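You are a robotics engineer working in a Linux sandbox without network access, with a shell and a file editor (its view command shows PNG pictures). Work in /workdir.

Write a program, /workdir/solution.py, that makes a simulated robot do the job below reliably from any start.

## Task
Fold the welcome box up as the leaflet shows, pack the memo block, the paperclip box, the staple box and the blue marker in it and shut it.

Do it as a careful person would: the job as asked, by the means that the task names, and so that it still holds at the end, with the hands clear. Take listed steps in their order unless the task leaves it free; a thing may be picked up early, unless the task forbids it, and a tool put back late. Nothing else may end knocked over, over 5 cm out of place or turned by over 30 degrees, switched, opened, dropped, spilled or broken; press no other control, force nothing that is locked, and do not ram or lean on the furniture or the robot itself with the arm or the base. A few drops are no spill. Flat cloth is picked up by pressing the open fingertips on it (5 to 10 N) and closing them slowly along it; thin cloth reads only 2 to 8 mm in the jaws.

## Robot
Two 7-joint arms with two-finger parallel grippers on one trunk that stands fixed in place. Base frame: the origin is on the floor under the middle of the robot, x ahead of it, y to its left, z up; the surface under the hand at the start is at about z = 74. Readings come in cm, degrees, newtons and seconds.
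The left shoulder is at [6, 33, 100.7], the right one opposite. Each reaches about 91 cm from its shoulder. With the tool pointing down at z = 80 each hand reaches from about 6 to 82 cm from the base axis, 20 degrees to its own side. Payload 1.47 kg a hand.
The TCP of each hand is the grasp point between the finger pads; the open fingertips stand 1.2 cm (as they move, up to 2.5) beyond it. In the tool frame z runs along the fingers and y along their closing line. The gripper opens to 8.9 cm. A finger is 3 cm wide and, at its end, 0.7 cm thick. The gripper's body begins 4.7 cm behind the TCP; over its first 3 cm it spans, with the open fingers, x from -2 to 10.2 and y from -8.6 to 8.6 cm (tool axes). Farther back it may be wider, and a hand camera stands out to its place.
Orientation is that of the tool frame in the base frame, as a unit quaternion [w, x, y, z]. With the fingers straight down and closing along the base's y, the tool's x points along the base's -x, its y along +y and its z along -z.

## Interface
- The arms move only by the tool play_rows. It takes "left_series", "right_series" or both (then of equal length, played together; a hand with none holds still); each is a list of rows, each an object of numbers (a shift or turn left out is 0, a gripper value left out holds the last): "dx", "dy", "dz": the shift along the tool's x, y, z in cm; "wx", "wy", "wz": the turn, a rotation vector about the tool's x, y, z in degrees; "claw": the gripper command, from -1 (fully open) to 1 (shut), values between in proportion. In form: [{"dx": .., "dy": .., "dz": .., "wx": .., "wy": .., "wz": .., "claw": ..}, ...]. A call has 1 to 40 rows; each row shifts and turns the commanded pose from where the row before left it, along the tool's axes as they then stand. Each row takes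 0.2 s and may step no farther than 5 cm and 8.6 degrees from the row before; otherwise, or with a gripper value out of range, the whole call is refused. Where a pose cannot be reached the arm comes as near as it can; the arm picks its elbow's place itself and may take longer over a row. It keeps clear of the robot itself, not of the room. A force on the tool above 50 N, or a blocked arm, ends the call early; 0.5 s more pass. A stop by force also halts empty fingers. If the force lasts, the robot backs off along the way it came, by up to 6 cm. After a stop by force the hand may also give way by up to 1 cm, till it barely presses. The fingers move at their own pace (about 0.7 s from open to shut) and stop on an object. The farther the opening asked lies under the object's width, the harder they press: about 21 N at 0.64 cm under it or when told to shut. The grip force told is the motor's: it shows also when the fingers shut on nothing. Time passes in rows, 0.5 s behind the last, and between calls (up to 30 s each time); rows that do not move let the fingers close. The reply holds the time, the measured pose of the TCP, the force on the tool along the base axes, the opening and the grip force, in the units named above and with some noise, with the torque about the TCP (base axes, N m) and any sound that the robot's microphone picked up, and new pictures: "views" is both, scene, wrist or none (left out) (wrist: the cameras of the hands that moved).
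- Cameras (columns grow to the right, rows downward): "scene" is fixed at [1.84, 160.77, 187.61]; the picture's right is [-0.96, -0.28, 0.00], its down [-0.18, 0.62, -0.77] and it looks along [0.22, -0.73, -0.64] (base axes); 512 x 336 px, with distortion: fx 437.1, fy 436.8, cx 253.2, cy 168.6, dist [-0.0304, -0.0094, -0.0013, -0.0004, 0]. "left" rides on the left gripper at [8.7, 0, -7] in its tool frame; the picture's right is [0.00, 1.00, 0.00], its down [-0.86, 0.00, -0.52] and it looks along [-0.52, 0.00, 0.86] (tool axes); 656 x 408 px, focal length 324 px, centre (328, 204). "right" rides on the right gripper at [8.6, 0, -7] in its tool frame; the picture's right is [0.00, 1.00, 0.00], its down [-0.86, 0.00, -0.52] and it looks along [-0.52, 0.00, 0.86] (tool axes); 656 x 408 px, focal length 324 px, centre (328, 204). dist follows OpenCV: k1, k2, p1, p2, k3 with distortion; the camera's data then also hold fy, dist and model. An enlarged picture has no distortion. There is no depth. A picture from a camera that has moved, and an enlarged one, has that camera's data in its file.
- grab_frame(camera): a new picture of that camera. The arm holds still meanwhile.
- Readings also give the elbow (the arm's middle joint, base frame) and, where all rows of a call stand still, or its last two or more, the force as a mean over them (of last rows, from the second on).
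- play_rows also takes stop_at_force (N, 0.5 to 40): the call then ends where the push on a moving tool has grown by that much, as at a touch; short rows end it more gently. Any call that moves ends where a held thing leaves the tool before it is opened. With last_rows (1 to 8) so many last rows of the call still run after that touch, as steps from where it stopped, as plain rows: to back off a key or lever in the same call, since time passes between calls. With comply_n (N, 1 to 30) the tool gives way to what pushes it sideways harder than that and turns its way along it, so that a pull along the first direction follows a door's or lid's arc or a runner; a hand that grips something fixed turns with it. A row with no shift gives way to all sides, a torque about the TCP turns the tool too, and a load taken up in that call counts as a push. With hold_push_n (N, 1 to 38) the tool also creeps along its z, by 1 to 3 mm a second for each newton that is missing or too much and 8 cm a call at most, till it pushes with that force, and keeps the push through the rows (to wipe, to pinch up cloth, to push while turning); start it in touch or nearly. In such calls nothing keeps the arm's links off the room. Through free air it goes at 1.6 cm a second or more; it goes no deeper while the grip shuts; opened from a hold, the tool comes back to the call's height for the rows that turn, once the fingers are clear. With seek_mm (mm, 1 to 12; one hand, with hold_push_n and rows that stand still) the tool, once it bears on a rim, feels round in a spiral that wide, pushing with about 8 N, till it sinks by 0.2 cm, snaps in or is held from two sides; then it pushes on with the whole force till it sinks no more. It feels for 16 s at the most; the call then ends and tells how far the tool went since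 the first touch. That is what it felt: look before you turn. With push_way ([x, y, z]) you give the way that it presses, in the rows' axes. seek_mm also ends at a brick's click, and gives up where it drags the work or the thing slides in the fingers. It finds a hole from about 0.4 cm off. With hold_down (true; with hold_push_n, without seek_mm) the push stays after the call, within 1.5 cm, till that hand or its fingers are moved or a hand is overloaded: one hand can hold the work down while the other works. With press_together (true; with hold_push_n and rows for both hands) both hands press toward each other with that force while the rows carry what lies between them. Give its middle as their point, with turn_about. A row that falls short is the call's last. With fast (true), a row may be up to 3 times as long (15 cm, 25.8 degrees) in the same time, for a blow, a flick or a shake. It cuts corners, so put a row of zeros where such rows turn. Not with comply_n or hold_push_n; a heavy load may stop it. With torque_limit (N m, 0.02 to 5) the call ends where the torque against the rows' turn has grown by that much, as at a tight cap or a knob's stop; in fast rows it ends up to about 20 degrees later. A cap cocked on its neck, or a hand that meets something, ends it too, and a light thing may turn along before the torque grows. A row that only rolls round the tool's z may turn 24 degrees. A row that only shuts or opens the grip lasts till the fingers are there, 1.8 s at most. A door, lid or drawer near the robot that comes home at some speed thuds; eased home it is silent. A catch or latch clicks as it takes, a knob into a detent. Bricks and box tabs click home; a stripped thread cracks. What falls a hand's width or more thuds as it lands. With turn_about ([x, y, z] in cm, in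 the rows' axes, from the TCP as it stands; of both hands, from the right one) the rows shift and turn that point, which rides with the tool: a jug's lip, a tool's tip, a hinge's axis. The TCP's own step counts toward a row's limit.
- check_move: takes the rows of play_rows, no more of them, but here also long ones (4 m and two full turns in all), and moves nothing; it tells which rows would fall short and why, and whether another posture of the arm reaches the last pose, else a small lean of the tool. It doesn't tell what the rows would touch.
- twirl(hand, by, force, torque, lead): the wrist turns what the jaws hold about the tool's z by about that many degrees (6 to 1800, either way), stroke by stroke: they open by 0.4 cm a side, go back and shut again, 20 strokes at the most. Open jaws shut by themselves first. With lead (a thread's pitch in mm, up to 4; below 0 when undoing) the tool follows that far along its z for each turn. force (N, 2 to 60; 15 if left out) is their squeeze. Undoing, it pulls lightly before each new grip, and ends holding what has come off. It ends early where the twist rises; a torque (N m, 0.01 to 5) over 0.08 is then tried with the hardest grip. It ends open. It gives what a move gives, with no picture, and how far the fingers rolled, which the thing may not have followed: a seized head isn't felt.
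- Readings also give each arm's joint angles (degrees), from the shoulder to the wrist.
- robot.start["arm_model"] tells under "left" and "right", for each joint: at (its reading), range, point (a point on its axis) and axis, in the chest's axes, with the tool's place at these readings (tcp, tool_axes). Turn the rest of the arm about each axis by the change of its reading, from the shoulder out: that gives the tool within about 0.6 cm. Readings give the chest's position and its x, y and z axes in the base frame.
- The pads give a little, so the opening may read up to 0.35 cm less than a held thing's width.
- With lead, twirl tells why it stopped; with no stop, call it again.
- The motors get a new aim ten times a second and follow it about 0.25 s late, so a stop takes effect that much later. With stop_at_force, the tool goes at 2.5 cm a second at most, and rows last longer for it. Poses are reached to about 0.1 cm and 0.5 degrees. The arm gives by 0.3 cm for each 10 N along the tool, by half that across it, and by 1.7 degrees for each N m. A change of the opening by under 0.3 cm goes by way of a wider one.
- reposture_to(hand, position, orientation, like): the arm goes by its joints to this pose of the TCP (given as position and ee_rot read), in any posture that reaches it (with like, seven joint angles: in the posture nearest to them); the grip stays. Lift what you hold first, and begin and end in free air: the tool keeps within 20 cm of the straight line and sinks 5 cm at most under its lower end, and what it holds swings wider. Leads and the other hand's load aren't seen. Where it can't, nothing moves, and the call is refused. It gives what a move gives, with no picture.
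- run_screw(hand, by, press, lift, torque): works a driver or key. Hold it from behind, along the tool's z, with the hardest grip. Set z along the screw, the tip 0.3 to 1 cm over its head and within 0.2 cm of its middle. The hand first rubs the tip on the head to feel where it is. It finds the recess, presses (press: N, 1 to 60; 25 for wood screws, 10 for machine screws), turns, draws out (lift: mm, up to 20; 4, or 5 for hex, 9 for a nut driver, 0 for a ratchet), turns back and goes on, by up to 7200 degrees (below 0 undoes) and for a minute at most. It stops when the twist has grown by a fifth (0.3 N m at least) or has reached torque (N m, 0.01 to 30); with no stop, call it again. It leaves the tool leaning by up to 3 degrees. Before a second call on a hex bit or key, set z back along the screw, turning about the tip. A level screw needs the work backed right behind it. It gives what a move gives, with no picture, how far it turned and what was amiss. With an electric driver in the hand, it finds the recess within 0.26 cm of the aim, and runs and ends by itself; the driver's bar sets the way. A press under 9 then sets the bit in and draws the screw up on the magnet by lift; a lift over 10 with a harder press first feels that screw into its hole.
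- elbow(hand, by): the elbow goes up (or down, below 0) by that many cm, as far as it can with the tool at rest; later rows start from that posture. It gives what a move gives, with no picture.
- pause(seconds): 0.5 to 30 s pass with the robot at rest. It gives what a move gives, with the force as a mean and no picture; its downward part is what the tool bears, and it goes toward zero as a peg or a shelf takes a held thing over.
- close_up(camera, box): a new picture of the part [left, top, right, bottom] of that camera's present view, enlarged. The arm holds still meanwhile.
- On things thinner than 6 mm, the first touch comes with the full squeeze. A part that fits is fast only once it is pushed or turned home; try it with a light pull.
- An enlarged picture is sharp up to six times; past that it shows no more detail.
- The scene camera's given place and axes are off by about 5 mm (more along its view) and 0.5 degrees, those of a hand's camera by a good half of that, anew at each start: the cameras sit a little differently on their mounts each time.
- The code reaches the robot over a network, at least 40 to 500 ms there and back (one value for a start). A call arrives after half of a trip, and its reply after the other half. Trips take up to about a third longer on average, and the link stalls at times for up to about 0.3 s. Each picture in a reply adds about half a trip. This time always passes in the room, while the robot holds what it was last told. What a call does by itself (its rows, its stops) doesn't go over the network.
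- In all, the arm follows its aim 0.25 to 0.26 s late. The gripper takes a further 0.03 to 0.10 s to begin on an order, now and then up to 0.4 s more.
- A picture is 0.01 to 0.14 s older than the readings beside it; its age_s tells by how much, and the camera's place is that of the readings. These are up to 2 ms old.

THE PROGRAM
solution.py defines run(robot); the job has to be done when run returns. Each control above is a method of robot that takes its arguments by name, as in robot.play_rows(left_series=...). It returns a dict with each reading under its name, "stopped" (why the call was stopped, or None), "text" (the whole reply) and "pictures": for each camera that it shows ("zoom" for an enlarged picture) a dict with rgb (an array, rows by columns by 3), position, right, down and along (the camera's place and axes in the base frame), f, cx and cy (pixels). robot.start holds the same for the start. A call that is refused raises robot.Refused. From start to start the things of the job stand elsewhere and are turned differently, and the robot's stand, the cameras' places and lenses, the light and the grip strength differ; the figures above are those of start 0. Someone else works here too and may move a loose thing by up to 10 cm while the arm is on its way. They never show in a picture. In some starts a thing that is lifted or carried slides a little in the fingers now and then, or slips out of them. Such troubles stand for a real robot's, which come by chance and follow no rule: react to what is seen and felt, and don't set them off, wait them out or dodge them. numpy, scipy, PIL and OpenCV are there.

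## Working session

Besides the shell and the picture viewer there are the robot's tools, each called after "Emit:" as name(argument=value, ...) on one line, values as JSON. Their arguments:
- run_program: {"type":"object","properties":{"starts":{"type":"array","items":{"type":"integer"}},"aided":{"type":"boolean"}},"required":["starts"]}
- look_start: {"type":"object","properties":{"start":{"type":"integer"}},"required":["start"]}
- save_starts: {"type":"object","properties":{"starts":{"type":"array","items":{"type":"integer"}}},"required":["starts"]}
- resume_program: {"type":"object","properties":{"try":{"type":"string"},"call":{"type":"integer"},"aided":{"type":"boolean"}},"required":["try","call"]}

Start 0 reads:
t: 0.0
left_position: [38.34, 25.94, 107.3]
left_ee_rot: [0.0, 0.0, 1.0, 0.0]
left_force: [-0.5, 1.1, -0.4]
left_ft_torque: [0.03, 0.0, -0.05]
left_width: 8.88
left_grip_force: 0.0
left_joint angles: [71.6, -42.4, -40.3, 124.9, -25.8, 89.9, -140.4]
left_elbow: [3.92, 49.97, 125.0]
right_position: [66.53, -32.99, 96.61]
right_ee_rot: [0.0, 0.0, 1.0, 0.0]
right_force: [0.1, 0.8, -1.3]
right_ft_torque: [0.02, -0.01, 0.0]
right_width: 8.9
right_grip_force: 0.1
right_joint angles: [27.8, 31.9, -38.4, 80.4, 19.9, 74.5, 168.4]
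right_elbow: [24.42, -26.9, 123.3]
chest position: [-0.01, 0.0, 100.7]
chest axes: [[1.0, 0.0, 0.0], [0.0, 1.0, 0.0], [0.0, 0.0, 1.0]]
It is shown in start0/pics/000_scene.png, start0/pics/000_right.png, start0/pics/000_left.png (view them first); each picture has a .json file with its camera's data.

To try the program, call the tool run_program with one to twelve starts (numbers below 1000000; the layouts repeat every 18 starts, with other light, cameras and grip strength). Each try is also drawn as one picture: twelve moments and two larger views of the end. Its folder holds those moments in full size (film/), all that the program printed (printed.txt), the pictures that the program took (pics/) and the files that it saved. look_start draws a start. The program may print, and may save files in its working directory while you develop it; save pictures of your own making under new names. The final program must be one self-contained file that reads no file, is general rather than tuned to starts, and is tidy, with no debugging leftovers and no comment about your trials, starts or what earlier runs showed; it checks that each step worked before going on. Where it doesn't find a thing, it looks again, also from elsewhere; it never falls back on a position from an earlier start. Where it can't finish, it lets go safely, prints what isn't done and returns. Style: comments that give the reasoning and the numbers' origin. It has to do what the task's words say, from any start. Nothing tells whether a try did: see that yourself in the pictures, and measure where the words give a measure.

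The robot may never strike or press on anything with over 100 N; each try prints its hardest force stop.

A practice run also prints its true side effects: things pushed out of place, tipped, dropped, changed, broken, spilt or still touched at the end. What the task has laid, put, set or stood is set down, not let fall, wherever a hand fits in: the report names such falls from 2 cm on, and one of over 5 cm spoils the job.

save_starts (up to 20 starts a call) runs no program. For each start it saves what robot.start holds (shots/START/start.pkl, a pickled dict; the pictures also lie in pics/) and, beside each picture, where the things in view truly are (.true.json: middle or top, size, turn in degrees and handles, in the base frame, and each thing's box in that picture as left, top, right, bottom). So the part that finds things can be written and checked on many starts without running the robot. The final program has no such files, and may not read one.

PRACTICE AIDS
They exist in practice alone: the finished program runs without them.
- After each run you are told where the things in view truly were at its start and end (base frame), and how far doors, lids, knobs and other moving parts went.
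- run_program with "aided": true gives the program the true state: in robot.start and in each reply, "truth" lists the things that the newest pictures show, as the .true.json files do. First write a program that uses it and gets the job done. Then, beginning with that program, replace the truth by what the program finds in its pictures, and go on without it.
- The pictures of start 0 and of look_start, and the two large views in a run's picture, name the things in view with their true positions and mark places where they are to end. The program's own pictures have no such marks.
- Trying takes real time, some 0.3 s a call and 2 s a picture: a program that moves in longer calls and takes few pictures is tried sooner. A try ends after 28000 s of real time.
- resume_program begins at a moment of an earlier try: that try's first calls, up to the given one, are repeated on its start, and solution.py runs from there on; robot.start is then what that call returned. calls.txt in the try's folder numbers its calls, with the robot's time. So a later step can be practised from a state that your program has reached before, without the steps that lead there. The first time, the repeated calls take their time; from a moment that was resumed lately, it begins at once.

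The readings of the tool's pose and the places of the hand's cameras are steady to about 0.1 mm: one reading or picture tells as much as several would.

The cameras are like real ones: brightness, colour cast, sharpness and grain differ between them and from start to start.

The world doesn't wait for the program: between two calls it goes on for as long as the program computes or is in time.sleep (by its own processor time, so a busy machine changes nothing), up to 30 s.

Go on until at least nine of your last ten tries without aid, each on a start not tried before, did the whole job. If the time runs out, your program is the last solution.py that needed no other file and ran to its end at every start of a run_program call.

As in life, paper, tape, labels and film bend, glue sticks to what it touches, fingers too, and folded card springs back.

```bash
cd /workdir; ls -laR . | head -50; cat start0/pics/*.json; nproc; free -g; python3 -V
```

```text
.:
total 16
drwxr-xr-x  4 agent agent 4096 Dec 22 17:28 .
drwxr-xr-x 22 root  root  4096 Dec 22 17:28 ..
drwxr-xr-x  2 agent agent 4096 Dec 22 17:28 pics
drwxr-xr-x  3 agent agent 4096 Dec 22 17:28 start0

./pics:
total 8
drwxr-xr-x 2 agent agent 4096 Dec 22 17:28 .
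drwxr-xr-x 4 agent agent 4096 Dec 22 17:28 ..

./start0:
total 12
drwxr-xr-x 3 agent agent 4096 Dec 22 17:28 .
drwxr-xr-x 4 agent agent 4096 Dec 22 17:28 ..
drwxr-xr-x 2 agent agent 4096 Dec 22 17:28 pics

./start0/pics:
total 904
drwxr-xr-x 2 agent agent   4096 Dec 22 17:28 .
drwxr-xr-x 3 agent agent   4096 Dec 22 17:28 ..
-rw-r--r-- 1 agent agent    190 Jan  1  1970 000_left.json
-rw-r--r-- 1 agent agent 376053 Jan  1  1970 000_left.png
-rw-r--r-- 1 agent agent    194 Jan  1  1970 000_right.json
-rw-r--r-- 1 agent agent 291504 Jan  1  1970 000_right.png
-rw-r--r-- 1 agent agent    274 Jan  1  1970 000_scene.json
-rw-r--r-- 1 agent agent 230413 Jan  1  1970 000_scene.png
{"position": [29.7, 25.84, 114.18], "right": [-0.0002, 1.0, -0.0001], "down": [0.8555, 0.0002, 0.5177], "along": [0.5177, 0.0, -0.8555], "f": 323.7, "cx": 328.0, "cy": 204.0, "age_s": 0.046}{"position": [57.88, -32.93, 103.62], "right": [-0.0003, 1.0, 0.0001], "down": [0.8552, 0.0001, 0.5182], "along": [0.5182, 0.0003, -0.8552], "f": 323.7, "cx": 328.0, "cy": 204.0, "age_s": 0.039}{"position": [1.84, 160.77, 187.61], "right": [-0.959, -0.2835, 0.0], "down": [-0.1824, 0.6172, -0.7654], "along": [0.217, -0.734, -0.6436], "f": 437.1, "cx": 253.2, "cy": 168.6, "fy": 436.8, "dist": [-0.0304, -0.0094, -0.0013, -0.0004, 0], "model": "radial", "age_s": 0.04}2
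               total        used        free      shared  buff/cache   available
Mem:               3           0           3           0           0           3
Swap:              0           0           0
Python 3.13.15
```

View /workdir/start0/pics/000_scene.png

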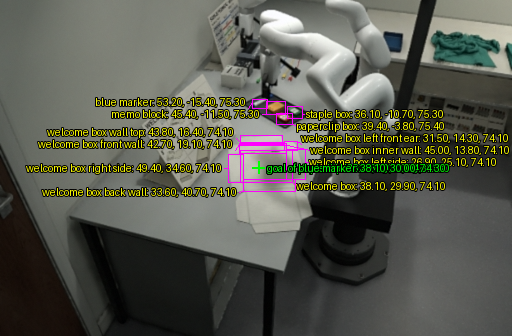

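View /workdir/start0/pics/000_right.png

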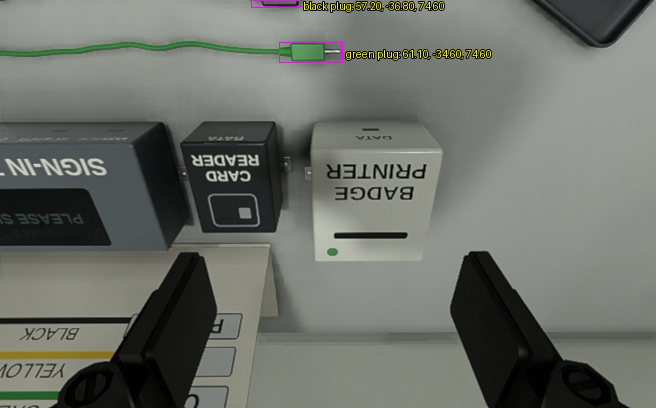

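View /workdir/start0/pics/000_left.png

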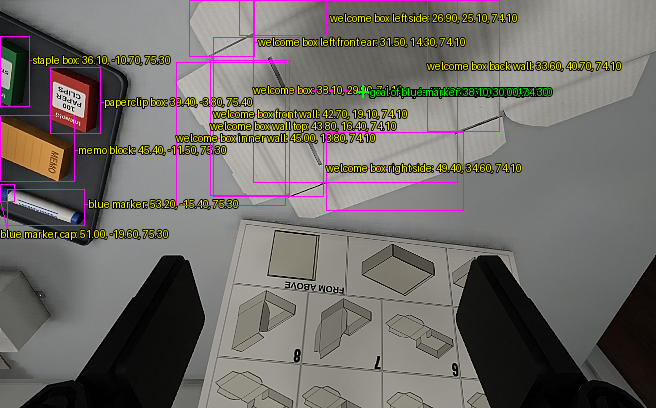

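Emit:
save_starts(starts=[0,1,2,3,4,5,6,7,8,9,10,11,12,13,14,15,16,17])

```text
shots/0: start.pkl, pics/000_scene.true.json, pics/000_right.true.json, pics/000_left.true.json
shots/1: start.pkl, pics/000_scene.true.json, pics/000_right.true.json, pics/000_left.true.json
shots/2: start.pkl, pics/000_scene.true.json, pics/000_right.true.json, pics/000_left.true.json
shots/3: start.pkl, pics/000_scene.true.json, pics/000_right.true.json, pics/000_left.true.json
shots/4: start.pkl, pics/000_scene.true.json, pics/000_right.true.json, pics/000_left.true.json
shots/5: start.pkl, pics/000_scene.true.json, pics/000_right.true.json, pics/000_left.true.json
shots/6: start.pkl, pics/000_scene.true.json, pics/000_right.true.json, pics/000_left.true.json
shots/7: start.pkl, pics/000_scene.true.json, pics/000_right.true.json, pics/000_left.true.json
shots/8: start.pkl, pics/000_scene.true.json, pics/000_right.true.json, pics/000_left.true.json
shots/9: start.pkl, pics/000_scene.true.json, pics/000_right.true.json, pics/000_left.true.json
shots/10: start.pkl, pics/000_scene.true.json, pics/000_right.true.json, pics/000_left.true.json
shots/11: start.pkl, pics/000_scene.true.json, pics/000_right.true.json, pics/000_left.true.json
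shots/12: start.pkl, pics/000_scene.true.json, pics/000_right.true.json, pics/000_left.true.json
shots/13: start.pkl, pics/000_scene.true.json, pics/000_right.true.json, pics/000_left.true.json
shots/14: start.pkl, pics/000_scene.true.json, pics/000_right.true.json, pics/000_left.true.json
shots/15: start.pkl, pics/000_scene.true.json, pics/000_right.true.json, pics/000_left.true.json
shots/16: start.pkl, pics/000_scene.true.json, pics/000_right.true.json, pics/000_left.true.json
shots/17: start.pkl, pics/000_scene.true.json, pics/000_right.true.json, pics/000_left.true.json
```

```bash
cd /workdir; ls -R shots/0; python3 - <<'E'
import json,pickle
for c in ['scene','left','right']:
    d=json.load(open(f'shots/0/pics/000_{c}.true.json'))
    print(c,type(d))
    for x in (d if isinstance(d,list) else d.items()): print('  ',x)
s=pickle.load(open('shots/0/start.pkl','rb'))
for k,v in s.items():
    if k!='pictures': print(k,v)
print({k:list(v.keys()) for k,v in s['pictures'].items()})
E
pip list 2>/dev/null
```

```text
shots/0:
pics
start.pkl

shots/0/pics:
000_left.json
000_left.png
000_left.true.json
000_right.json
000_right.png
000_right.true.json
000_scene.json
000_scene.png
000_scene.true.json
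scene <class 'dict'>
   ('time_s', 0.0)
   ('things', [{'name': 'welcome box', 'centre': [38.1, 29.9, 74.1], 'size': [19.3, 18.3, 0.3], 'yaw': 23.0, 'tilt': 0, 'foot_top_z': [74.0, 74.3], 'box': [240, 150, 292, 182]}, {'name': 'memo block', 'centre': [45.4, -11.5, 75.3], 'size': [5.1, 7.6, 1.8], 'yaw': -31.0, 'tilt': 0, 'foot_top_z': [74.4, 76.2], 'box': [266, 101, 285, 114]}, {'name': 'welcome box inside', 'top': [38.1, 30.0, 74.3], 'size': [16.6, 14.6], 'yaw': 23.0}, {'name': 'paperclip box', 'centre': [39.4, -3.8, 75.4], 'size': [4.0, 6.0, 2.0], 'yaw': -115.0, 'tilt': 0, 'foot_top_z': [74.4, 76.4], 'box': [276, 113, 292, 124]}, {'name': 'staple box', 'centre': [36.1, -10.7, 75.3], 'size': [3.6, 6.6, 1.8], 'yaw': -122.0, 'tilt': 0, 'foot_top_z': [74.4, 76.2], 'box': [287, 106, 302, 118]}, {'name': 'blue marker', 'centre': [53.2, -15.4, 75.3], 'size': [1.8, 1.8, 12.6], 'yaw': 153.0, 'tilt': 90, 'foot_top_z': [74.2, 76.4], 'box': [252, 99, 267, 108]}, {'name': 'green plug', 'centre': [61.1, -34.6, 74.6], 'size': [1.4, 1.2, 5.2], 'yaw': 0.0, 'tilt': 90, 'foot_top_z': [74.0, 75.2]}, {'name': 'black plug', 'centre': [57.2, -36.8, 74.6], 'size': [1.4, 1.2, 4.8], 'yaw': 0.0, 'tilt': 90, 'foot_top_z': [74.0, 75.2]}, {'name': 'blue marker cap', 'centre': [51.0, -19.6, 75.3], 'size': [1.8, 1.8, 4.6], 'yaw': 153.0, 'tilt': 90, 'foot_top_z': [74.2, 76.4]}, {'name': 'welcome box front wall', 'centre': [42.7, 19.1, 74.1], 'moves': 'turns', 'axis': [-0.92, -0.39, 0.0], 'pivot': [41.7, 21.4, 74.1], 'now': -0.0, 'shut_open': [90.0, 0.0], 'box': [239, 143, 286, 153]}, {'name': 'welcome box wall top', 'centre': [43.8, 16.4, 74.1], 'moves': 'turns', 'axis': [-0.92, -0.39, 0.0], 'pivot': [43.7, 16.7, 74.1], 'now': -0.0, 'shut_open': [90.0, 0.0], 'box': [240, 142, 283, 145]}, {'name': 'welcome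 box left side', 'centre': [26.9, 25.1, 74.1], 'moves': 'turns', 'axis': [-0.39, 0.92, 0.0], 'pivot': [29.3, 26.1, 74.1], 'now': 0.0, 'shut_open': [90.0, 0.0], 'box': [286, 149, 305, 179]}, {'name': 'welcome box left front ear', 'centre': [31.5, 14.3, 74.1], 'handles': [[33.3, 12.6, 74.1]], 'moves': 'turns', 'axis': [-0.92, -0.39, 0.0], 'pivot': [30.3, 16.9, 74.1], 'now': -0.0, 'shut_open': [90.0, 0.0], 'box': [284, 141, 297, 150]}, {'name': 'welcome box inner wall', 'centre': [45.0, 13.8, 74.1], 'handles': [[45.6, 12.2, 74.1]], 'moves': 'turns', 'axis': [-0.92, -0.39, 0.0], 'pivot': [44.0, 16.1, 74.1], 'now': -0.0, 'shut_open': [90.0, 0.0], 'box': [240, 135, 282, 144]}, {'name': 'welcome box right side', 'centre': [49.4, 34.6, 74.1], 'moves': 'turns', 'axis': [0.39, -0.92, 0.0], 'pivot': [47.0, 33.6, 74.1], 'now': 0.0, 'shut_open': [90.0, 0.0], 'box': [228, 154, 243, 182]}, {'name': 'welcome box back wall', 'centre': [33.6, 40.7, 74.1], 'moves': 'turns', 'axis': [0.92, 0.39, 0.0], 'pivot': [34.6, 38.3, 74.1], 'now': -0.0, 'shut_open': [90.0, 0.0], 'box': [243, 179, 295, 191]}])
left <class 'dict'>
   ('time_s', 0.0)
   ('things', [{'name': 'welcome box', 'centre': [38.1, 29.9, 74.1], 'size': [19.3, 18.3, 0.3], 'yaw': 23.0, 'tilt': 0, 'foot_top_z': [74.0, 74.3], 'box': [253, 0, 457, 182]}, {'name': 'memo block', 'centre': [45.4, -11.5, 75.3], 'size': [5.1, 7.6, 1.8], 'yaw': -31.0, 'tilt': 0, 'foot_top_z': [74.4, 76.2], 'box': [0, 115, 74, 181]}, {'name': 'welcome box inside', 'top': [38.1, 30.0, 74.3], 'size': [16.6, 14.6], 'yaw': 23.0}, {'name': 'paperclip box', 'centre': [39.4, -3.8, 75.4], 'size': [4.0, 6.0, 2.0], 'yaw': -115.0, 'tilt': 0, 'foot_top_z': [74.4, 76.4], 'box': [50, 67, 100, 133]}, {'name': 'staple box', 'centre': [36.1, -10.7, 75.3], 'size': [3.6, 6.6, 1.8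], 'yaw': -122.0, 'tilt': 0, 'foot_top_z': [74.4, 76.2], 'box': [0, 36, 29, 106]}, {'name': 'blue marker', 'centre': [53.2, -15.4, 75.3], 'size': [1.8, 1.8, 12.6], 'yaw': 153.0, 'tilt': 90, 'foot_top_z': [74.2, 76.4], 'box': [7, 189, 84, 225]}, {'name': 'green plug', 'centre': [61.1, -34.6, 74.6], 'size': [1.4, 1.2, 5.2], 'yaw': 0.0, 'tilt': 90, 'foot_top_z': [74.0, 75.2]}, {'name': 'black plug', 'centre': [57.2, -36.8, 74.6], 'size': [1.4, 1.2, 4.8], 'yaw': 0.0, 'tilt': 90, 'foot_top_z': [74.0, 75.2]}, {'name': 'blue marker cap', 'centre': [51.0, -19.6, 75.3], 'size': [1.8, 1.8, 4.6], 'yaw': 153.0, 'tilt': 90, 'foot_top_z': [74.2, 76.4], 'box': [0, 184, 14, 201]}, {'name': 'welcome box front wall', 'centre': [42.7, 19.1, 74.1], 'moves': 'turns', 'axis': [-0.92, -0.39, 0.0], 'pivot': [41.7, 21.4, 74.1], 'now': -0.0, 'shut_open': [90.0, 0.0], 'box': [213, 37, 323, 196]}, {'name': 'welcome box wall top', 'centre': [43.8, 16.4, 74.1], 'moves': 'turns', 'axis': [-0.92, -0.39, 0.0], 'pivot': [43.7, 16.7, 74.1], 'now': -0.0, 'shut_open': [90.0, 0.0], 'box': [210, 60, 289, 195]}, {'name': 'welcome box left side', 'centre': [26.9, 25.1, 74.1], 'moves': 'turns', 'axis': [-0.39, 0.92, 0.0], 'pivot': [29.3, 26.1, 74.1], 'now': 0.0, 'shut_open': [90.0, 0.0], 'box': [239, 0, 326, 35]}, {'name': 'welcome box left front ear', 'centre': [31.5, 14.3, 74.1], 'handles': [[33.3, 12.6, 74.1]], 'moves': 'turns', 'axis': [-0.92, -0.39, 0.0], 'pivot': [30.3, 16.9, 74.1], 'now': -0.0, 'shut_open': [90.0, 0.0], 'box': [189, 0, 254, 56]}, {'name': 'welcome box inner wall', 'centre': [45.0, 13.8, 74.1], 'handles': [[45.6, 12.2, 74.1]], 'moves': 'turns', 'axis': [-0.92, -0.39, 0.0], 'pivot': [44.0, 16.1, 74.1], 'now': -0.0, 'shut_open': [90.0, 0.0], 'box': [176, 62, 285, 205]}, {'name': 'welcome box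 right side', 'centre': [49.4, 34.6, 74.1], 'moves': 'turns', 'axis': [0.39, -0.92, 0.0], 'pivot': [47.0, 33.6, 74.1], 'now': 0.0, 'shut_open': [90.0, 0.0], 'box': [326, 132, 463, 210]}, {'name': 'welcome box back wall', 'centre': [33.6, 40.7, 74.1], 'moves': 'turns', 'axis': [0.92, 0.39, 0.0], 'pivot': [34.6, 38.3, 74.1], 'now': -0.0, 'shut_open': [90.0, 0.0], 'box': [427, 0, 499, 131]}])
right <class 'dict'>
   ('time_s', 0.0)
   ('things', [{'name': 'welcome box', 'centre': [38.1, 29.9, 74.1], 'size': [19.3, 18.3, 0.3], 'yaw': 23.0, 'tilt': 0, 'foot_top_z': [74.0, 74.3]}, {'name': 'memo block', 'centre': [45.4, -11.5, 75.3], 'size': [5.1, 7.6, 1.8], 'yaw': -31.0, 'tilt': 0, 'foot_top_z': [74.4, 76.2]}, {'name': 'welcome box inside', 'top': [38.1, 30.0, 74.3], 'size': [16.6, 14.6], 'yaw': 23.0}, {'name': 'paperclip box', 'centre': [39.4, -3.8, 75.4], 'size': [4.0, 6.0, 2.0], 'yaw': -115.0, 'tilt': 0, 'foot_top_z': [74.4, 76.4]}, {'name': 'staple box', 'centre': [36.1, -10.7, 75.3], 'size': [3.6, 6.6, 1.8], 'yaw': -122.0, 'tilt': 0, 'foot_top_z': [74.4, 76.2]}, {'name': 'blue marker', 'centre': [53.2, -15.4, 75.3], 'size': [1.8, 1.8, 12.6], 'yaw': 153.0, 'tilt': 90, 'foot_top_z': [74.2, 76.4]}, {'name': 'green plug', 'centre': [61.1, -34.6, 74.6], 'size': [1.4, 1.2, 5.2], 'yaw': 0.0, 'tilt': 90, 'foot_top_z': [74.0, 75.2], 'box': [279, 42, 342, 62]}, {'name': 'black plug', 'centre': [57.2, -36.8, 74.6], 'size': [1.4, 1.2, 4.8], 'yaw': 0.0, 'tilt': 90, 'foot_top_z': [74.0, 75.2], 'box': [251, 0, 299, 7]}, {'name': 'blue marker cap', 'centre': [51.0, -19.6, 75.3], 'size': [1.8, 1.8, 4.6], 'yaw': 153.0, 'tilt': 90, 'foot_top_z': [74.2, 76.4]}, {'name': 'welcome box front wall', 'centre': [42.7, 19.1, 74.1], 'moves': 'turns', 'axis': [-0.92, -0.39, 0.0], 'pivot': [41.7, 21.4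, 74.1], 'now': -0.0, 'shut_open': [90.0, 0.0]}, {'name': 'welcome box wall top', 'centre': [43.8, 16.4, 74.1], 'moves': 'turns', 'axis': [-0.92, -0.39, 0.0], 'pivot': [43.7, 16.7, 74.1], 'now': -0.0, 'shut_open': [90.0, 0.0]}, {'name': 'welcome box left side', 'centre': [26.9, 25.1, 74.1], 'moves': 'turns', 'axis': [-0.39, 0.92, 0.0], 'pivot': [29.3, 26.1, 74.1], 'now': 0.0, 'shut_open': [90.0, 0.0]}, {'name': 'welcome box left front ear', 'centre': [31.5, 14.3, 74.1], 'handles': [[33.3, 12.6, 74.1]], 'moves': 'turns', 'axis': [-0.92, -0.39, 0.0], 'pivot': [30.3, 16.9, 74.1], 'now': -0.0, 'shut_open': [90.0, 0.0]}, {'name': 'welcome box inner wall', 'centre': [45.0, 13.8, 74.1], 'handles': [[45.6, 12.2, 74.1]], 'moves': 'turns', 'axis': [-0.92, -0.39, 0.0], 'pivot': [44.0, 16.1, 74.1], 'now': -0.0, 'shut_open': [90.0, 0.0]}, {'name': 'welcome box right side', 'centre': [49.4, 34.6, 74.1], 'moves': 'turns', 'axis': [0.39, -0.92, 0.0], 'pivot': [47.0, 33.6, 74.1], 'now': 0.0, 'shut_open': [90.0, 0.0]}, {'name': 'welcome box back wall', 'centre': [33.6, 40.7, 74.1], 'moves': 'turns', 'axis': [0.92, 0.39, 0.0], 'pivot': [34.6, 38.3, 74.1], 'now': -0.0, 'shut_open': [90.0, 0.0]}])
stopped None
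text t: 0.0
left_position: [38.34, 25.94, 107.3]
left_ee_rot: [0.0, 0.0, 1.0, 0.0]
left_force: [-0.5, 1.1, -0.4]
left_ft_torque: [0.03, 0.0, -0.05]
left_width: 8.88
left_grip_force: 0.0
left_joint angles: [71.6, -42.4, -40.3, 124.9, -25.8, 89.9, -140.4]
left_elbow: [3.92, 49.97, 125.0]
right_position: [66.53, -32.99, 96.61]
right_ee_rot: [0.0, 0.0, 1.0, 0.0]
right_force: [0.1, 0.8, -1.3]
right_ft_torque: [0.02, -0.01, 0.0]
right_width: 8.9
right_grip_force: 0.1
right_joint angles: [27.8, 31.9, -38.4, 80.4, 19.9, 74.5, 168.4]
right_elbow: [24.42, -26.9, 123.3]
chest position: [-0.01, 0.0, 100.7]
chest axes: [[1.0, 0.0, 0.0], [0.0, 1.0, 0.0], [0.0, 0.0, 1.0]]
t 0.0
left_position [38.34, 25.94, 107.3]
left_ee_rot [0.0, 0.0, 1.0, 0.0]
left_force [-0.5, 1.1, -0.4]
left_ft_torque [0.03, 0.0, -0.05]
left_width 8.88
left_grip_force 0.0
left_joint angles [71.6, -42.4, -40.3, 124.9, -25.8, 89.9, -140.4]
left_elbow [3.92, 49.97, 125.0]
right_position [66.53, -32.99, 96.61]
right_ee_rot [0.0, 0.0, 1.0, 0.0]
right_force [0.1, 0.8, -1.3]
right_ft_torque [0.02, -0.01, 0.0]
right_width 8.9
right_grip_force 0.1
right_joint angles [27.8, 31.9, -38.4, 80.4, 19.9, 74.5, 168.4]
right_elbow [24.42, -26.9, 123.3]
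chest position [-0.01, 0.0, 100.7]
chest axes [[1.0, 0.0, 0.0], [0.0, 1.0, 0.0], [0.0, 0.0, 1.0]]
arm_model {'left': {'at': [71.63, -42.39, -40.33, 124.92, -25.85, 89.94, -140.41], 'range': [[-175.0, 175.0], [-116.0, 118.0], [-175.0, 175.0], [-3.0, 181.0], [-175.0, 175.0], [-95.0, 178.0], [-175.0, 175.0]], 'point': [[6.0, 33.0, 0.0], [6.0, 33.0, 0.0], [-0.22, 51.75, 21.64], [3.93, 50.01, 24.34], [32.49, 30.79, 31.27], [32.49, 30.79, 31.27], [38.34, 25.95, 21.57]], 'axis': [[0.0, 0.0, -1.0], [0.9491, 0.3151, 0.0], [0.2124, -0.6399, -0.7386], [0.5729, 0.6938, -0.4363], [-0.7707, 0.6372, 0.0013], [0.6372, 0.7707, -0.0004], [0.0004, 0.0001, 1.0]], 'slides': [False, False, False, False, False, False, False], 'tcp': [38.34, 25.94, 6.59], 'tool_axes': [[-1.0, -0.0002, 0.0004], [-0.0002, 1.0, -0.0001], [-0.0004, -0.0001, -1.0]]}, 'right': {'at': [27.84, 31.89, -38.39, 80.39, 19.89, 74.53, 168.4], 'range': [[-175.0, 175.0], [-116.0, 118.0], [-175.0, 175.0], [-3.0, 181.0], [-175.0, 175.0], [-95.0, 178.0], [-175.0, 175.0]], 'point': [[6.0, -33.0, 0.0], [6.0, -33.0, 0.0], [19.69, -25.77, 24.88], [24.3, -27.02, 22.7], [59.07, -31.46, 20.6], [59.07, -31.46, 20.6], [66.52, -32.99, 10.9]], 'axis': [[0.0, 0.0, 1.0], [-0.4671, 0.8842, 0.0], [0.4671, 0.2467, 0.8491], [0.1001, 0.9394, -0.328], [0.9442, -0.1937, -0.2665], [0.2009, 0.9796, -0.0001], [0.0002, -0.0002, -1.0]], 'slides': [False, False, False, False, False, False, False], 'tcp': [66.52, -32.99, -4.08], 'tool_axes': [[-1.0, -0.0002, -0.0002], [-0.0002, 1.0, -0.0002], [0.0002, -0.0002, -1.0]]}}
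{'scene': ['position', 'right', 'down', 'along', 'f', 'cx', 'cy', 'fy', 'dist', 'model', 'age_s', 'rgb'], 'right': ['position', 'right', 'down', 'along', 'f', 'cx', 'cy', 'age_s', 'rgb'], 'left': ['position', 'right', 'down', 'along', 'f', 'cx', 'cy', 'age_s', 'rgb']}
```

```bash
cd /workdir; python3 - <<'E'
import json,pickle,numpy as np,cv2
ims=[];ims2=[]
for i in range(18):
    s=pickle.load(open(f'shots/{i}/start.pkl','rb'))
    d=json.load(open(f'shots/{i}/pics/000_scene.true.json'))
    print(i,s['left_position'],s['right_position'],s['chest position'],s['left_joint angles'],np.round(s['pictures']['scene']['position']))
    for t in d['things']:
        if 'size' in t: print('    ',t['name'],t.get('centre',t.get('top')),t['size'],t['yaw'],t.get('foot_top_z'))
    ims.append(s['pictures']['scene']['rgb']);ims2.append(s['pictures']['left']['rgb'])
print([i.shape for i in ims],[i.shape for i in ims2])
def grid(ims,n,sz):
    ims=[cv2.resize(i,sz) for i in ims]
    return np.vstack([np.hstack(ims[i:i+n]) for i in range(0,len(ims),n)])[:,:,::-1]
import os
os.makedirs('v',exist_ok=True)
cv2.imwrite('v/a.png',grid(ims[:9],3,(512,336)));cv2.imwrite('v/b.png',grid(ims[9:],3,(512,336)))
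cv2.imwrite('v/c.png',grid(ims2[:9],3,(656,408)));cv2.imwrite('v/d.png',grid(ims2[9:],3,(656,408)))
E
```

```text
0 [38.34, 25.94, 107.3] [66.53, -32.99, 96.61] [-0.01, 0.0, 100.7] [71.6, -42.4, -40.3, 124.9, -25.8, 89.9, -140.4] [  2. 161. 188.]
     welcome box [38.1, 29.9, 74.1] [19.3, 18.3, 0.3] 23.0 [74.0, 74.3]
     memo block [45.4, -11.5, 75.3] [5.1, 7.6, 1.8] -31.0 [74.4, 76.2]
     welcome box inside [38.1, 30.0, 74.3] [16.6, 14.6] 23.0 None
     paperclip box [39.4, -3.8, 75.4] [4.0, 6.0, 2.0] -115.0 [74.4, 76.4]
     staple box [36.1, -10.7, 75.3] [3.6, 6.6, 1.8] -122.0 [74.4, 76.2]
     blue marker [53.2, -15.4, 75.3] [1.8, 1.8, 12.6] 153.0 [74.2, 76.4]
     green plug [61.1, -34.6, 74.6] [1.4, 1.2, 5.2] 0.0 [74.0, 75.2]
     black plug [57.2, -36.8, 74.6] [1.4, 1.2, 4.8] 0.0 [74.0, 75.2]
     blue marker cap [51.0, -19.6, 75.3] [1.8, 1.8, 4.6] 153.0 [74.2, 76.4]
1 [42.88, 17.42, 100.69] [41.36, -20.76, 103.46] [-0.0, -0.0, 100.71] [38.9, -15.1, -14.5, 125.5, -4.0, 69.2, -153.6] [ 18.  41. 178.]
     welcome box [45.7, 18.2, 74.1] [19.3, 18.3, 0.3] 3.0 [74.0, 74.3]
     memo block [55.0, -18.9, 75.3] [5.1, 7.6, 1.8] -18.0 [74.4, 76.2]
     welcome box inside [45.7, 18.4, 74.3] [16.6, 14.6] 3.0 None
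     paperclip box [47.4, -12.8, 75.4] [4.0, 6.0, 2.0] -102.0 [74.4, 76.4]
     staple box [45.8, -20.2, 75.3] [3.6, 6.6, 1.8] -109.0 [74.4, 76.2]
     blue marker [63.5, -20.9, 75.3] [1.8, 1.8, 12.6] 166.0 [74.2, 76.4]
     stationery tray [54.5, -18.8, 74.7] [17.0, 28.0, 1.4] -106.0 [74.0, 75.4]
2 [43.73, 24.03, 104.19] [44.65, -12.21, 104.39] [-0.02, 0.0, 100.7] [70.7, -28.0, -46.5, 121.8, -20.3, 79.0, -148.2] [ -2.  12. 213.]
     welcome box [40.1, 21.3, 74.1] [19.3, 18.3, 0.3] -7.0 [74.0, 74.3]
     memo block [44.8, -14.9, 75.3] [5.1, 7.6, 1.8] -27.0 [74.4, 76.2]
     welcome box inside [40.2, 21.5, 74.3] [16.6, 14.6] -7.0 None
     paperclip box [38.2, -7.7, 75.4] [4.0, 6.0, 2.0] -111.0 [74.4, 76.4]
     staple box [35.5, -14.8, 75.3] [3.6, 6.6, 1.8] -118.0 [74.4, 76.2]
     blue marker [53.0, -18.2, 75.3] [1.8, 1.8, 12.6] 158.0 [74.2, 76.4]
     stationery tray [44.4, -14.7, 74.7] [17.0, 28.0, 1.4] -115.0 [74.0, 75.4]
     blue marker cap [51.1, -22.6, 75.3] [1.8, 1.8, 4.6] 158.0 [74.2, 76.4]
     welcome box leaflet [70.0, 21.6, 87.3] [42.0, 19.3, 26.5] -90.0 [74.0, 100.5]
3 [46.0, 4.94, 100.7] [38.9, -36.58, 106.35] [0.01, 0.02, 100.7] [27.0, 2.3, 8.2, 107.6, -0.4, 70.1, -144.7] [  3.  73. 142.]
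     welcome box [40.0, 8.8, 74.1] [19.3, 18.3, 0.3] 13.0 [74.0, 74.3]
     memo block [46.4, -31.4, 75.3] [5.1, 7.6, 1.8] -114.0 [74.4, 76.2]
     welcome box inside [40.0, 8.9, 74.3] [16.6, 14.6] 13.0 None
     paperclip box [53.3, -24.5, 75.4] [4.0, 6.0, 2.0] 162.0 [74.4, 76.4]
     staple box [46.1, -22.1, 75.3] [3.6, 6.6, 1.8] 155.0 [74.4, 76.2]
     blue marker [43.5, -39.7, 75.3] [1.8, 1.8, 12.6] 71.0 [74.2, 76.4]
     welcome box leaflet [67.3, 15.6, 87.3] [42.0, 19.3, 26.5] -89.0 [74.0, 100.5]
     blue marker cap [39.0, -38.1, 75.3] [1.8, 1.8, 4.6] 71.0 [74.2, 76.4]
4 [42.61, 18.04, 101.19] [58.17, -28.16, 98.16] [-0.02, 0.0, 100.69] [75.9, -23.9, -46.1, 125.1, -17.8, 72.8, -142.2] [ 15. -10. 179.]
     welcome box [45.8, 22.1, 74.1] [19.3, 18.3, 0.3] 10.0 [74.0, 74.3]
     memo block [57.9, -16.5, 75.3] [5.1, 7.6, 1.8] -82.0 [74.4, 76.2]
     welcome box inside [45.8, 22.2, 74.3] [16.6, 14.6] 10.0 None
     paperclip box [60.1, -7.0, 75.4] [4.0, 6.0, 2.0] -166.0 [74.4, 76.4]
     staple box [52.7, -8.8, 75.3] [3.6, 6.6, 1.8] -173.0 [74.4, 76.2]
     blue marker [59.8, -25.1, 75.3] [1.8, 1.8, 12.6] 102.0 [74.2, 76.4]
     blue marker cap [55.1, -26.1, 75.3] [1.8, 1.8, 4.6] 102.0 [74.2, 76.4]
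     blue plug [58.3, -37.8, 74.6] [1.7, 1.2, 4.7] 0.0 [74.0, 75.2]
     stationery tray [57.8, -16.0, 74.7] [17.0, 28.0, 1.4] -170.0 [74.0, 75.4]
     green plug [66.1, -39.6, 74.6] [1.4, 1.2, 5.2] 0.0 [74.0, 75.2]
     black plug [62.2, -41.8, 74.6] [1.4, 1.2, 4.8] 0.0 [74.0, 75.2]
5 [48.03, 23.43, 98.99] [41.7, -20.05, 107.62] [-0.01, 0.01, 100.7] [92.0, -27.9, -68.4, 120.8, -27.2, 72.2, -144.9] [ -7. -28. 162.]
     welcome box [43.2, 22.4, 74.1] [19.3, 18.3, 0.3] -8.0 [74.0, 74.3]
     memo block [48.8, -19.7, 75.3] [5.1, 7.6, 1.8] -11.0 [74.4, 76.2]
     welcome box inside [43.2, 22.5, 74.3] [16.6, 14.6] -8.0 None
     paperclip box [40.5, -14.6, 75.4] [4.0, 6.0, 2.0] -95.0 [74.4, 76.4]
     staple box [39.8, -22.2, 75.3] [3.6, 6.6, 1.8] -102.0 [74.4, 76.2]
     blue marker [57.5, -20.7, 75.3] [1.8, 1.8, 12.6] 174.0 [74.2, 76.4]
     welcome box leaflet [70.9, 21.0, 87.3] [42.0, 19.3, 26.5] -89.0 [74.0, 100.5]
6 [46.24, -2.14, 99.04] [43.86, -46.73, 99.43] [-0.01, 0.02, 100.69] [30.4, 11.8, 11.9, 98.8, -2.6, 69.7, -137.0] [ -0. -28. 212.]
     welcome box [45.5, 6.1, 74.1] [19.3, 18.3, 0.3] 15.0 [74.0, 74.3]
     memo block [51.8, -34.4, 75.3] [5.1, 7.6, 1.8] -83.0 [74.4, 76.2]
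     welcome box inside [45.5, 6.2, 74.3] [16.6, 14.6] 15.0 None
     paperclip box [54.1, -24.9, 75.4] [4.0, 6.0, 2.0] -167.0 [74.4, 76.4]
     staple box [46.7, -26.6, 75.3] [3.6, 6.6, 1.8] -174.0 [74.4, 76.2]
     blue marker [53.6, -43.0, 75.3] [1.8, 1.8, 12.6] 102.0 [74.2, 76.4]
     blue marker cap [48.9, -43.9, 75.3] [1.8, 1.8, 4.6] 102.0 [74.2, 76.4]
     stationery tray [51.7, -33.9, 74.7] [17.0, 28.0, 1.4] -171.0 [74.0, 75.4]
     blue plug [58.3, -52.8, 74.6] [1.7, 1.2, 4.7] 0.0 [74.0, 75.2]
7 [46.26, 1.36, 103.08] [44.95, -34.03, 99.33] [0.0, -0.01, 100.71] [25.0, 6.7, 14.1, 98.6, -1.7, 74.9, -140.6] [ 22. -18. 181.]
     welcome box [49.1, 7.3, 74.1] [19.3, 18.3, 0.3] 17.0 [74.0, 74.3]
     memo block [44.2, -32.7, 75.3] [5.1, 7.6, 1.8] -52.0 [74.4, 76.2]
     welcome box inside [49.1, 7.5, 74.3] [16.6, 14.6] 17.0 None
     paperclip box [41.3, -23.3, 75.4] [4.0, 6.0, 2.0] -136.0 [74.4, 76.4]
     staple box [35.8, -28.6, 75.3] [3.6, 6.6, 1.8] -143.0 [74.4, 76.2]
     blue marker [50.1, -39.1, 75.3] [1.8, 1.8, 12.6] 132.0 [74.2, 76.4]
     stationery tray [43.9, -32.3, 74.7] [17.0, 28.0, 1.4] -140.0 [74.0, 75.4]
     blue marker cap [46.6, -42.3, 75.3] [1.8, 1.8, 4.6] 133.0 [74.2, 76.4]
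     blue plug [58.3, -52.8, 74.6] [1.7, 1.2, 4.7] 0.0 [74.0, 75.2]
8 [44.17, 13.85, 105.36] [37.58, -27.02, 108.24] [-0.01, -0.01, 100.71] [47.1, -10.8, -18.5, 113.6, -3.5, 76.7, -150.3] [-21. -21. 158.]
     welcome box [38.3, 21.5, 74.1] [19.3, 18.3, 0.3] -20.0 [74.0, 74.3]
     memo block [34.6, -21.5, 75.3] [5.1, 7.6, 1.8] -128.0 [74.4, 76.2]
     welcome box inside [38.3, 21.6, 74.3] [16.6, 14.6] -20.0 None
     paperclip box [42.9, -16.4, 75.4] [4.0, 6.0, 2.0] 148.0 [74.4, 76.4]
     staple box [36.4, -12.4, 75.3] [3.6, 6.6, 1.8] 141.0 [74.4, 76.2]
     blue marker [29.8, -28.8, 75.3] [1.8, 1.8, 12.6] 57.0 [74.2, 76.4]
     welcome box leaflet [69.7, 10.9, 87.3] [42.0, 19.3, 26.5] -107.0 [74.0, 100.5]
     stationery tray [34.8, -21.1, 74.7] [17.0, 28.0, 1.4] 144.0 [74.0, 75.4]
     blue marker cap [25.8, -26.2, 75.3] [1.8, 1.8, 4.6] 57.0 [74.2, 76.4]
9 [46.25, -1.69, 100.73] [39.1, -46.63, 105.73] [-0.0, -0.01, 100.71] [30.4, 10.8, 11.4, 97.2, -2.2, 72.2, -137.7] [-56. 159. 218.]
     welcome box [39.0, 11.4, 74.1] [19.3, 18.3, 0.3] 12.0 [74.0, 74.3]
     memo block [42.2, -28.1, 75.3] [5.1, 7.6, 1.8] 38.0 [74.4, 76.2]
     welcome box inside [39.0, 11.5, 74.3] [16.6, 14.6] 12.0 None
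     paperclip box [32.8, -30.9, 75.4] [4.0, 6.0, 2.0] -46.0 [74.4, 76.4]
     staple box [38.1, -36.5, 75.3] [3.6, 6.6, 1.8] -53.0 [74.4, 76.2]
     blue marker [48.6, -22.2, 75.3] [1.8, 1.8, 12.6] -138.0 [74.2, 76.4]
     red plug [45.5, -56.8, 74.6] [1.7, 1.2, 4.7] 0.0 [74.0, 75.2]
     welcome box leaflet [69.2, 15.3, 87.3] [42.0, 19.3, 26.5] -86.0 [74.0, 100.5]
     blue plug [53.3, -47.8, 74.6] [1.7, 1.2, 4.7] 0.0 [74.0, 75.2]
10 [45.26, 9.68, 97.35] [41.82, -19.82, 107.94] [0.01, 0.03, 100.7] [27.0, -2.6, 3.7, 118.8, 0.2, 63.8, -149.4] [-13. -39. 152.]
     welcome box [40.9, 15.9, 74.1] [19.3, 18.3, 0.3] -6.0 [74.0, 74.3]
     memo block [54.2, -22.8, 75.3] [5.1, 7.6, 1.8] 159.0 [74.4, 76.2]
     welcome box inside [40.9, 16.1, 74.3] [16.6, 14.6] -6.0 None
     paperclip box [61.4, -29.3, 75.4] [4.0, 6.0, 2.0] 75.0 [74.4, 76.4]
     staple box [63.5, -22.0, 75.3] [3.6, 6.6, 1.8] 68.0 [74.4, 76.2]
     blue marker [45.8, -20.3, 75.3] [1.8, 1.8, 12.6] -17.0 [74.2, 76.4]
     welcome box leaflet [67.3, 18.1, 87.3] [42.0, 19.3, 26.5] -96.0 [74.0, 100.5]
11 [43.58, 15.59, 101.98] [43.19, -31.37, 103.72] [-0.01, -0.01, 100.69] [39.7, -12.6, -13.5, 121.2, -3.1, 71.2, -152.4] [-12.   9. 213.]
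     welcome box [40.8, 19.8, 74.1] [19.3, 18.3, 0.3] -17.0 [74.0, 74.3]
     memo block [34.6, -21.6, 75.3] [5.1, 7.6, 1.8] 70.0 [74.4, 76.2]
     welcome box inside [40.8, 19.9, 74.3] [16.6, 14.6] -17.0 None
     paperclip box [28.2, -29.0, 75.4] [4.0, 6.0, 2.0] -14.0 [74.4, 76.4]
     staple box [35.6, -30.9, 75.3] [3.6, 6.6, 1.8] -21.0 [74.4, 76.2]
     blue marker [36.9, -13.2, 75.3] [1.8, 1.8, 12.6] -106.0 [74.2, 76.4]
     welcome box leaflet [68.8, 9.1, 87.3] [42.0, 19.3, 26.5] -103.0 [74.0, 100.5]
     stationery tray [34.5, -22.1, 74.7] [17.0, 28.0, 1.4] -18.0 [74.0, 75.4]
12 [44.34, 13.27, 103.9] [41.97, -19.54, 100.97] [0.01, -0.01, 100.7] [50.0, -10.0, -20.9, 115.1, -3.7, 74.3, -149.6] [ 24.  34. 177.]
     welcome box [48.9, 20.3, 74.1] [19.3, 18.3, 0.3] -8.0 [74.0, 74.3]
     memo block [57.3, -15.0, 75.3] [5.1, 7.6, 1.8] -172.0 [74.4, 76.2]
     welcome box inside [48.9, 20.5, 74.3] [16.6, 14.6] -8.0 None
     paperclip box [66.9, -17.1, 75.4] [4.0, 6.0, 2.0] 104.0 [74.4, 76.4]
     staple box [65.0, -9.7, 75.3] [3.6, 6.6, 1.8] 97.0 [74.4, 76.2]
     blue marker [48.8, -16.9, 75.3] [1.8, 1.8, 12.6] 13.0 [74.2, 76.4]
     blue marker cap [47.8, -12.2, 75.3] [1.8, 1.8, 4.6] 13.0 [74.2, 76.4]
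     stationery tray [57.8, -14.9, 74.7] [17.0, 28.0, 1.4] 100.0 [74.0, 75.4]
13 [39.02, 3.43, 104.67] [45.39, -39.44, 106.39] [-0.01, 0.0, 100.72] [32.7, -7.1, 8.5, 111.5, 1.1, 75.5, -139.1] [ 26. -35. 175.]
     welcome box [41.1, -0.6, 74.1] [19.3, 18.3, 0.3] 12.0 [74.0, 74.3]
     memo block [54.6, -32.8, 75.3] [5.1, 7.6, 1.8] -180.0 [74.4, 76.2]
     welcome box inside [41.0, -0.4, 74.3] [16.6, 14.6] 12.0 None
     paperclip box [63.8, -36.2, 75.4] [4.0, 6.0, 2.0] 96.0 [74.4, 76.4]
     staple box [63.0, -28.7, 75.3] [3.6, 6.6, 1.8] 89.0 [74.4, 76.2]
     blue marker [45.9, -33.5, 75.3] [1.8, 1.8, 12.6] 5.0 [74.2, 76.4]
     blue marker cap [45.6, -28.7, 75.3] [1.8, 1.8, 4.6] 5.0 [74.2, 76.4]
     stationery tray [55.1, -32.7, 74.7] [17.0, 28.0, 1.4] 92.0 [74.0, 75.4]
     blue plug [53.3, -52.8, 74.6] [1.7, 1.2, 4.7] 0.0 [74.0, 75.2]
14 [38.99, 3.46, 108.15] [28.91, -65.83, 99.08] [-0.01, 0.01, 100.7] [34.4, -7.1, 6.9, 105.9, 0.9, 81.0, -138.9] [ 16.   9. 197.]
     welcome box [45.5, 22.4, 74.1] [19.3, 18.3, 0.3] -11.0 [74.0, 74.3]
     memo block [44.7, -31.7, 75.3] [5.1, 7.6, 1.8] 103.0 [74.4, 76.2]
     welcome box inside [45.5, 22.6, 74.3] [16.6, 14.6] -11.0 None
     paperclip box [43.3, -41.3, 75.4] [4.0, 6.0, 2.0] 19.0 [74.4, 76.4]
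     staple box [50.6, -38.9, 75.3] [3.6, 6.6, 1.8] 12.0 [74.4, 76.2]
     blue marker [42.1, -23.3, 75.3] [1.8, 1.8, 12.6] -73.0 [74.2, 76.4]
     red plug [55.5, -51.8, 74.6] [1.7, 1.2, 4.7] 0.0 [74.0, 75.2]
     yellow plug [59.4, -53.6, 74.6] [1.4, 1.2, 5.1] 0.0 [74.0, 75.2]
     blue marker cap [46.7, -21.9, 75.3] [1.8, 1.8, 4.6] -73.0 [74.2, 76.4]
15 [45.45, 8.75, 100.18] [47.24, -26.87, 101.79] [-0.01, -0.02, 100.72] [28.4, -2.4, 3.1, 113.9, 0.1, 68.5, -148.5] [  5.  70. 153.]
     welcome box [56.7, 21.8, 74.1] [19.3, 18.3, 0.3] 1.0 [74.0, 74.3]
     memo block [61.3, -23.2, 75.3] [5.1, 7.6, 1.8] -45.0 [74.4, 76.2]
     welcome box inside [56.7, 22.0, 74.3] [16.6, 14.6] 1.0 None
     paperclip box [57.4, -14.2, 75.4] [4.0, 6.0, 2.0] -129.0 [74.4, 76.4]
     staple box [52.5, -20.1, 75.3] [3.6, 6.6, 1.8] -136.0 [74.4, 76.2]
     blue marker [68.0, -28.9, 75.3] [1.8, 1.8, 12.6] 139.0 [74.2, 76.4]
     stationery tray [61.0, -22.8, 74.7] [17.0, 28.0, 1.4] -133.0 [74.0, 75.4]
     blue marker cap [64.8, -32.5, 75.3] [1.8, 1.8, 4.6] 139.0 [74.2, 76.4]
16 [45.66, 20.91, 101.76] [46.16, -16.64, 98.5] [-0.01, -0.02, 100.69] [76.0, -20.8, -51.5, 120.8, -16.9, 73.2, -148.5] [ 23.  35. 184.]
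     welcome box [51.0, 27.9, 74.1] [19.3, 18.3, 0.3] 1.0 [74.0, 74.3]
     memo block [44.6, -19.8, 75.3] [5.1, 7.6, 1.8] -98.0 [74.4, 76.2]
     welcome box inside [51.0, 28.0, 74.3] [16.6, 14.6] 1.0 None
     paperclip box [49.4, -11.2, 75.4] [4.0, 6.0, 2.0] 178.0 [74.4, 76.4]
     staple box [41.7, -10.9, 75.3] [3.6, 6.6, 1.8] 171.0 [74.4, 76.2]
     blue marker [44.1, -28.5, 75.3] [1.8, 1.8, 12.6] 86.0 [74.2, 76.4]
     stationery tray [44.7, -19.3, 74.7] [17.0, 28.0, 1.4] 174.0 [74.0, 75.4]
     blue marker cap [39.3, -28.2, 75.3] [1.8, 1.8, 4.6] 87.0 [74.2, 76.4]
     blue plug [63.3, -32.8, 74.6] [1.7, 1.2, 4.7] 0.0 [74.0, 75.2]
17 [42.0, 19.39, 101.56] [44.48, -12.74, 102.96] [0.01, 0.01, 100.7] [72.3, -26.0, -43.6, 126.4, -18.3, 73.8, -143.0] [  6.  44. 212.]
     welcome box [48.1, 29.4, 74.1] [19.3, 18.3, 0.3] -7.0 [74.0, 74.3]
     memo block [47.8, -12.1, 75.3] [5.1, 7.6, 1.8] -172.0 [74.4, 76.2]
     welcome box inside [48.1, 29.6, 74.3] [16.6, 14.6] -7.0 None
     paperclip box [57.4, -14.3, 75.4] [4.0, 6.0, 2.0] 104.0 [74.4, 76.4]
     staple box [55.5, -6.9, 75.3] [3.6, 6.6, 1.8] 97.0 [74.4, 76.2]
     blue marker [39.3, -14.0, 75.3] [1.8, 1.8, 12.6] 13.0 [74.2, 76.4]
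     blue marker cap [38.3, -9.3, 75.3] [1.8, 1.8, 4.6] 13.0 [74.2, 76.4]
     stationery tray [48.3, -12.0, 74.7] [17.0, 28.0, 1.4] 100.0 [74.0, 75.4]
[(336, 512, 3), (336, 512, 3), (336, 512, 3), (336, 512, 3), (336, 512, 3), (336, 512, 3), (336, 512, 3), (336, 512, 3), (336, 512, 3), (336, 512, 3), (336, 512, 3), (336, 512, 3), (336, 512, 3), (336, 512, 3), (336, 512, 3), (336, 512, 3), (336, 512, 3), (336, 512, 3)] [(408, 656, 3), (408, 656, 3), (408, 656, 3), (408, 656, 3), (408, 656, 3), (408, 656, 3), (408, 656, 3), (408, 656, 3), (408, 656, 3), (408, 656, 3), (408, 656, 3), (408, 656, 3), (408, 656, 3), (408, 656, 3), (408, 656, 3), (408, 656, 3), (408, 656, 3), (408, 656, 3)]
```

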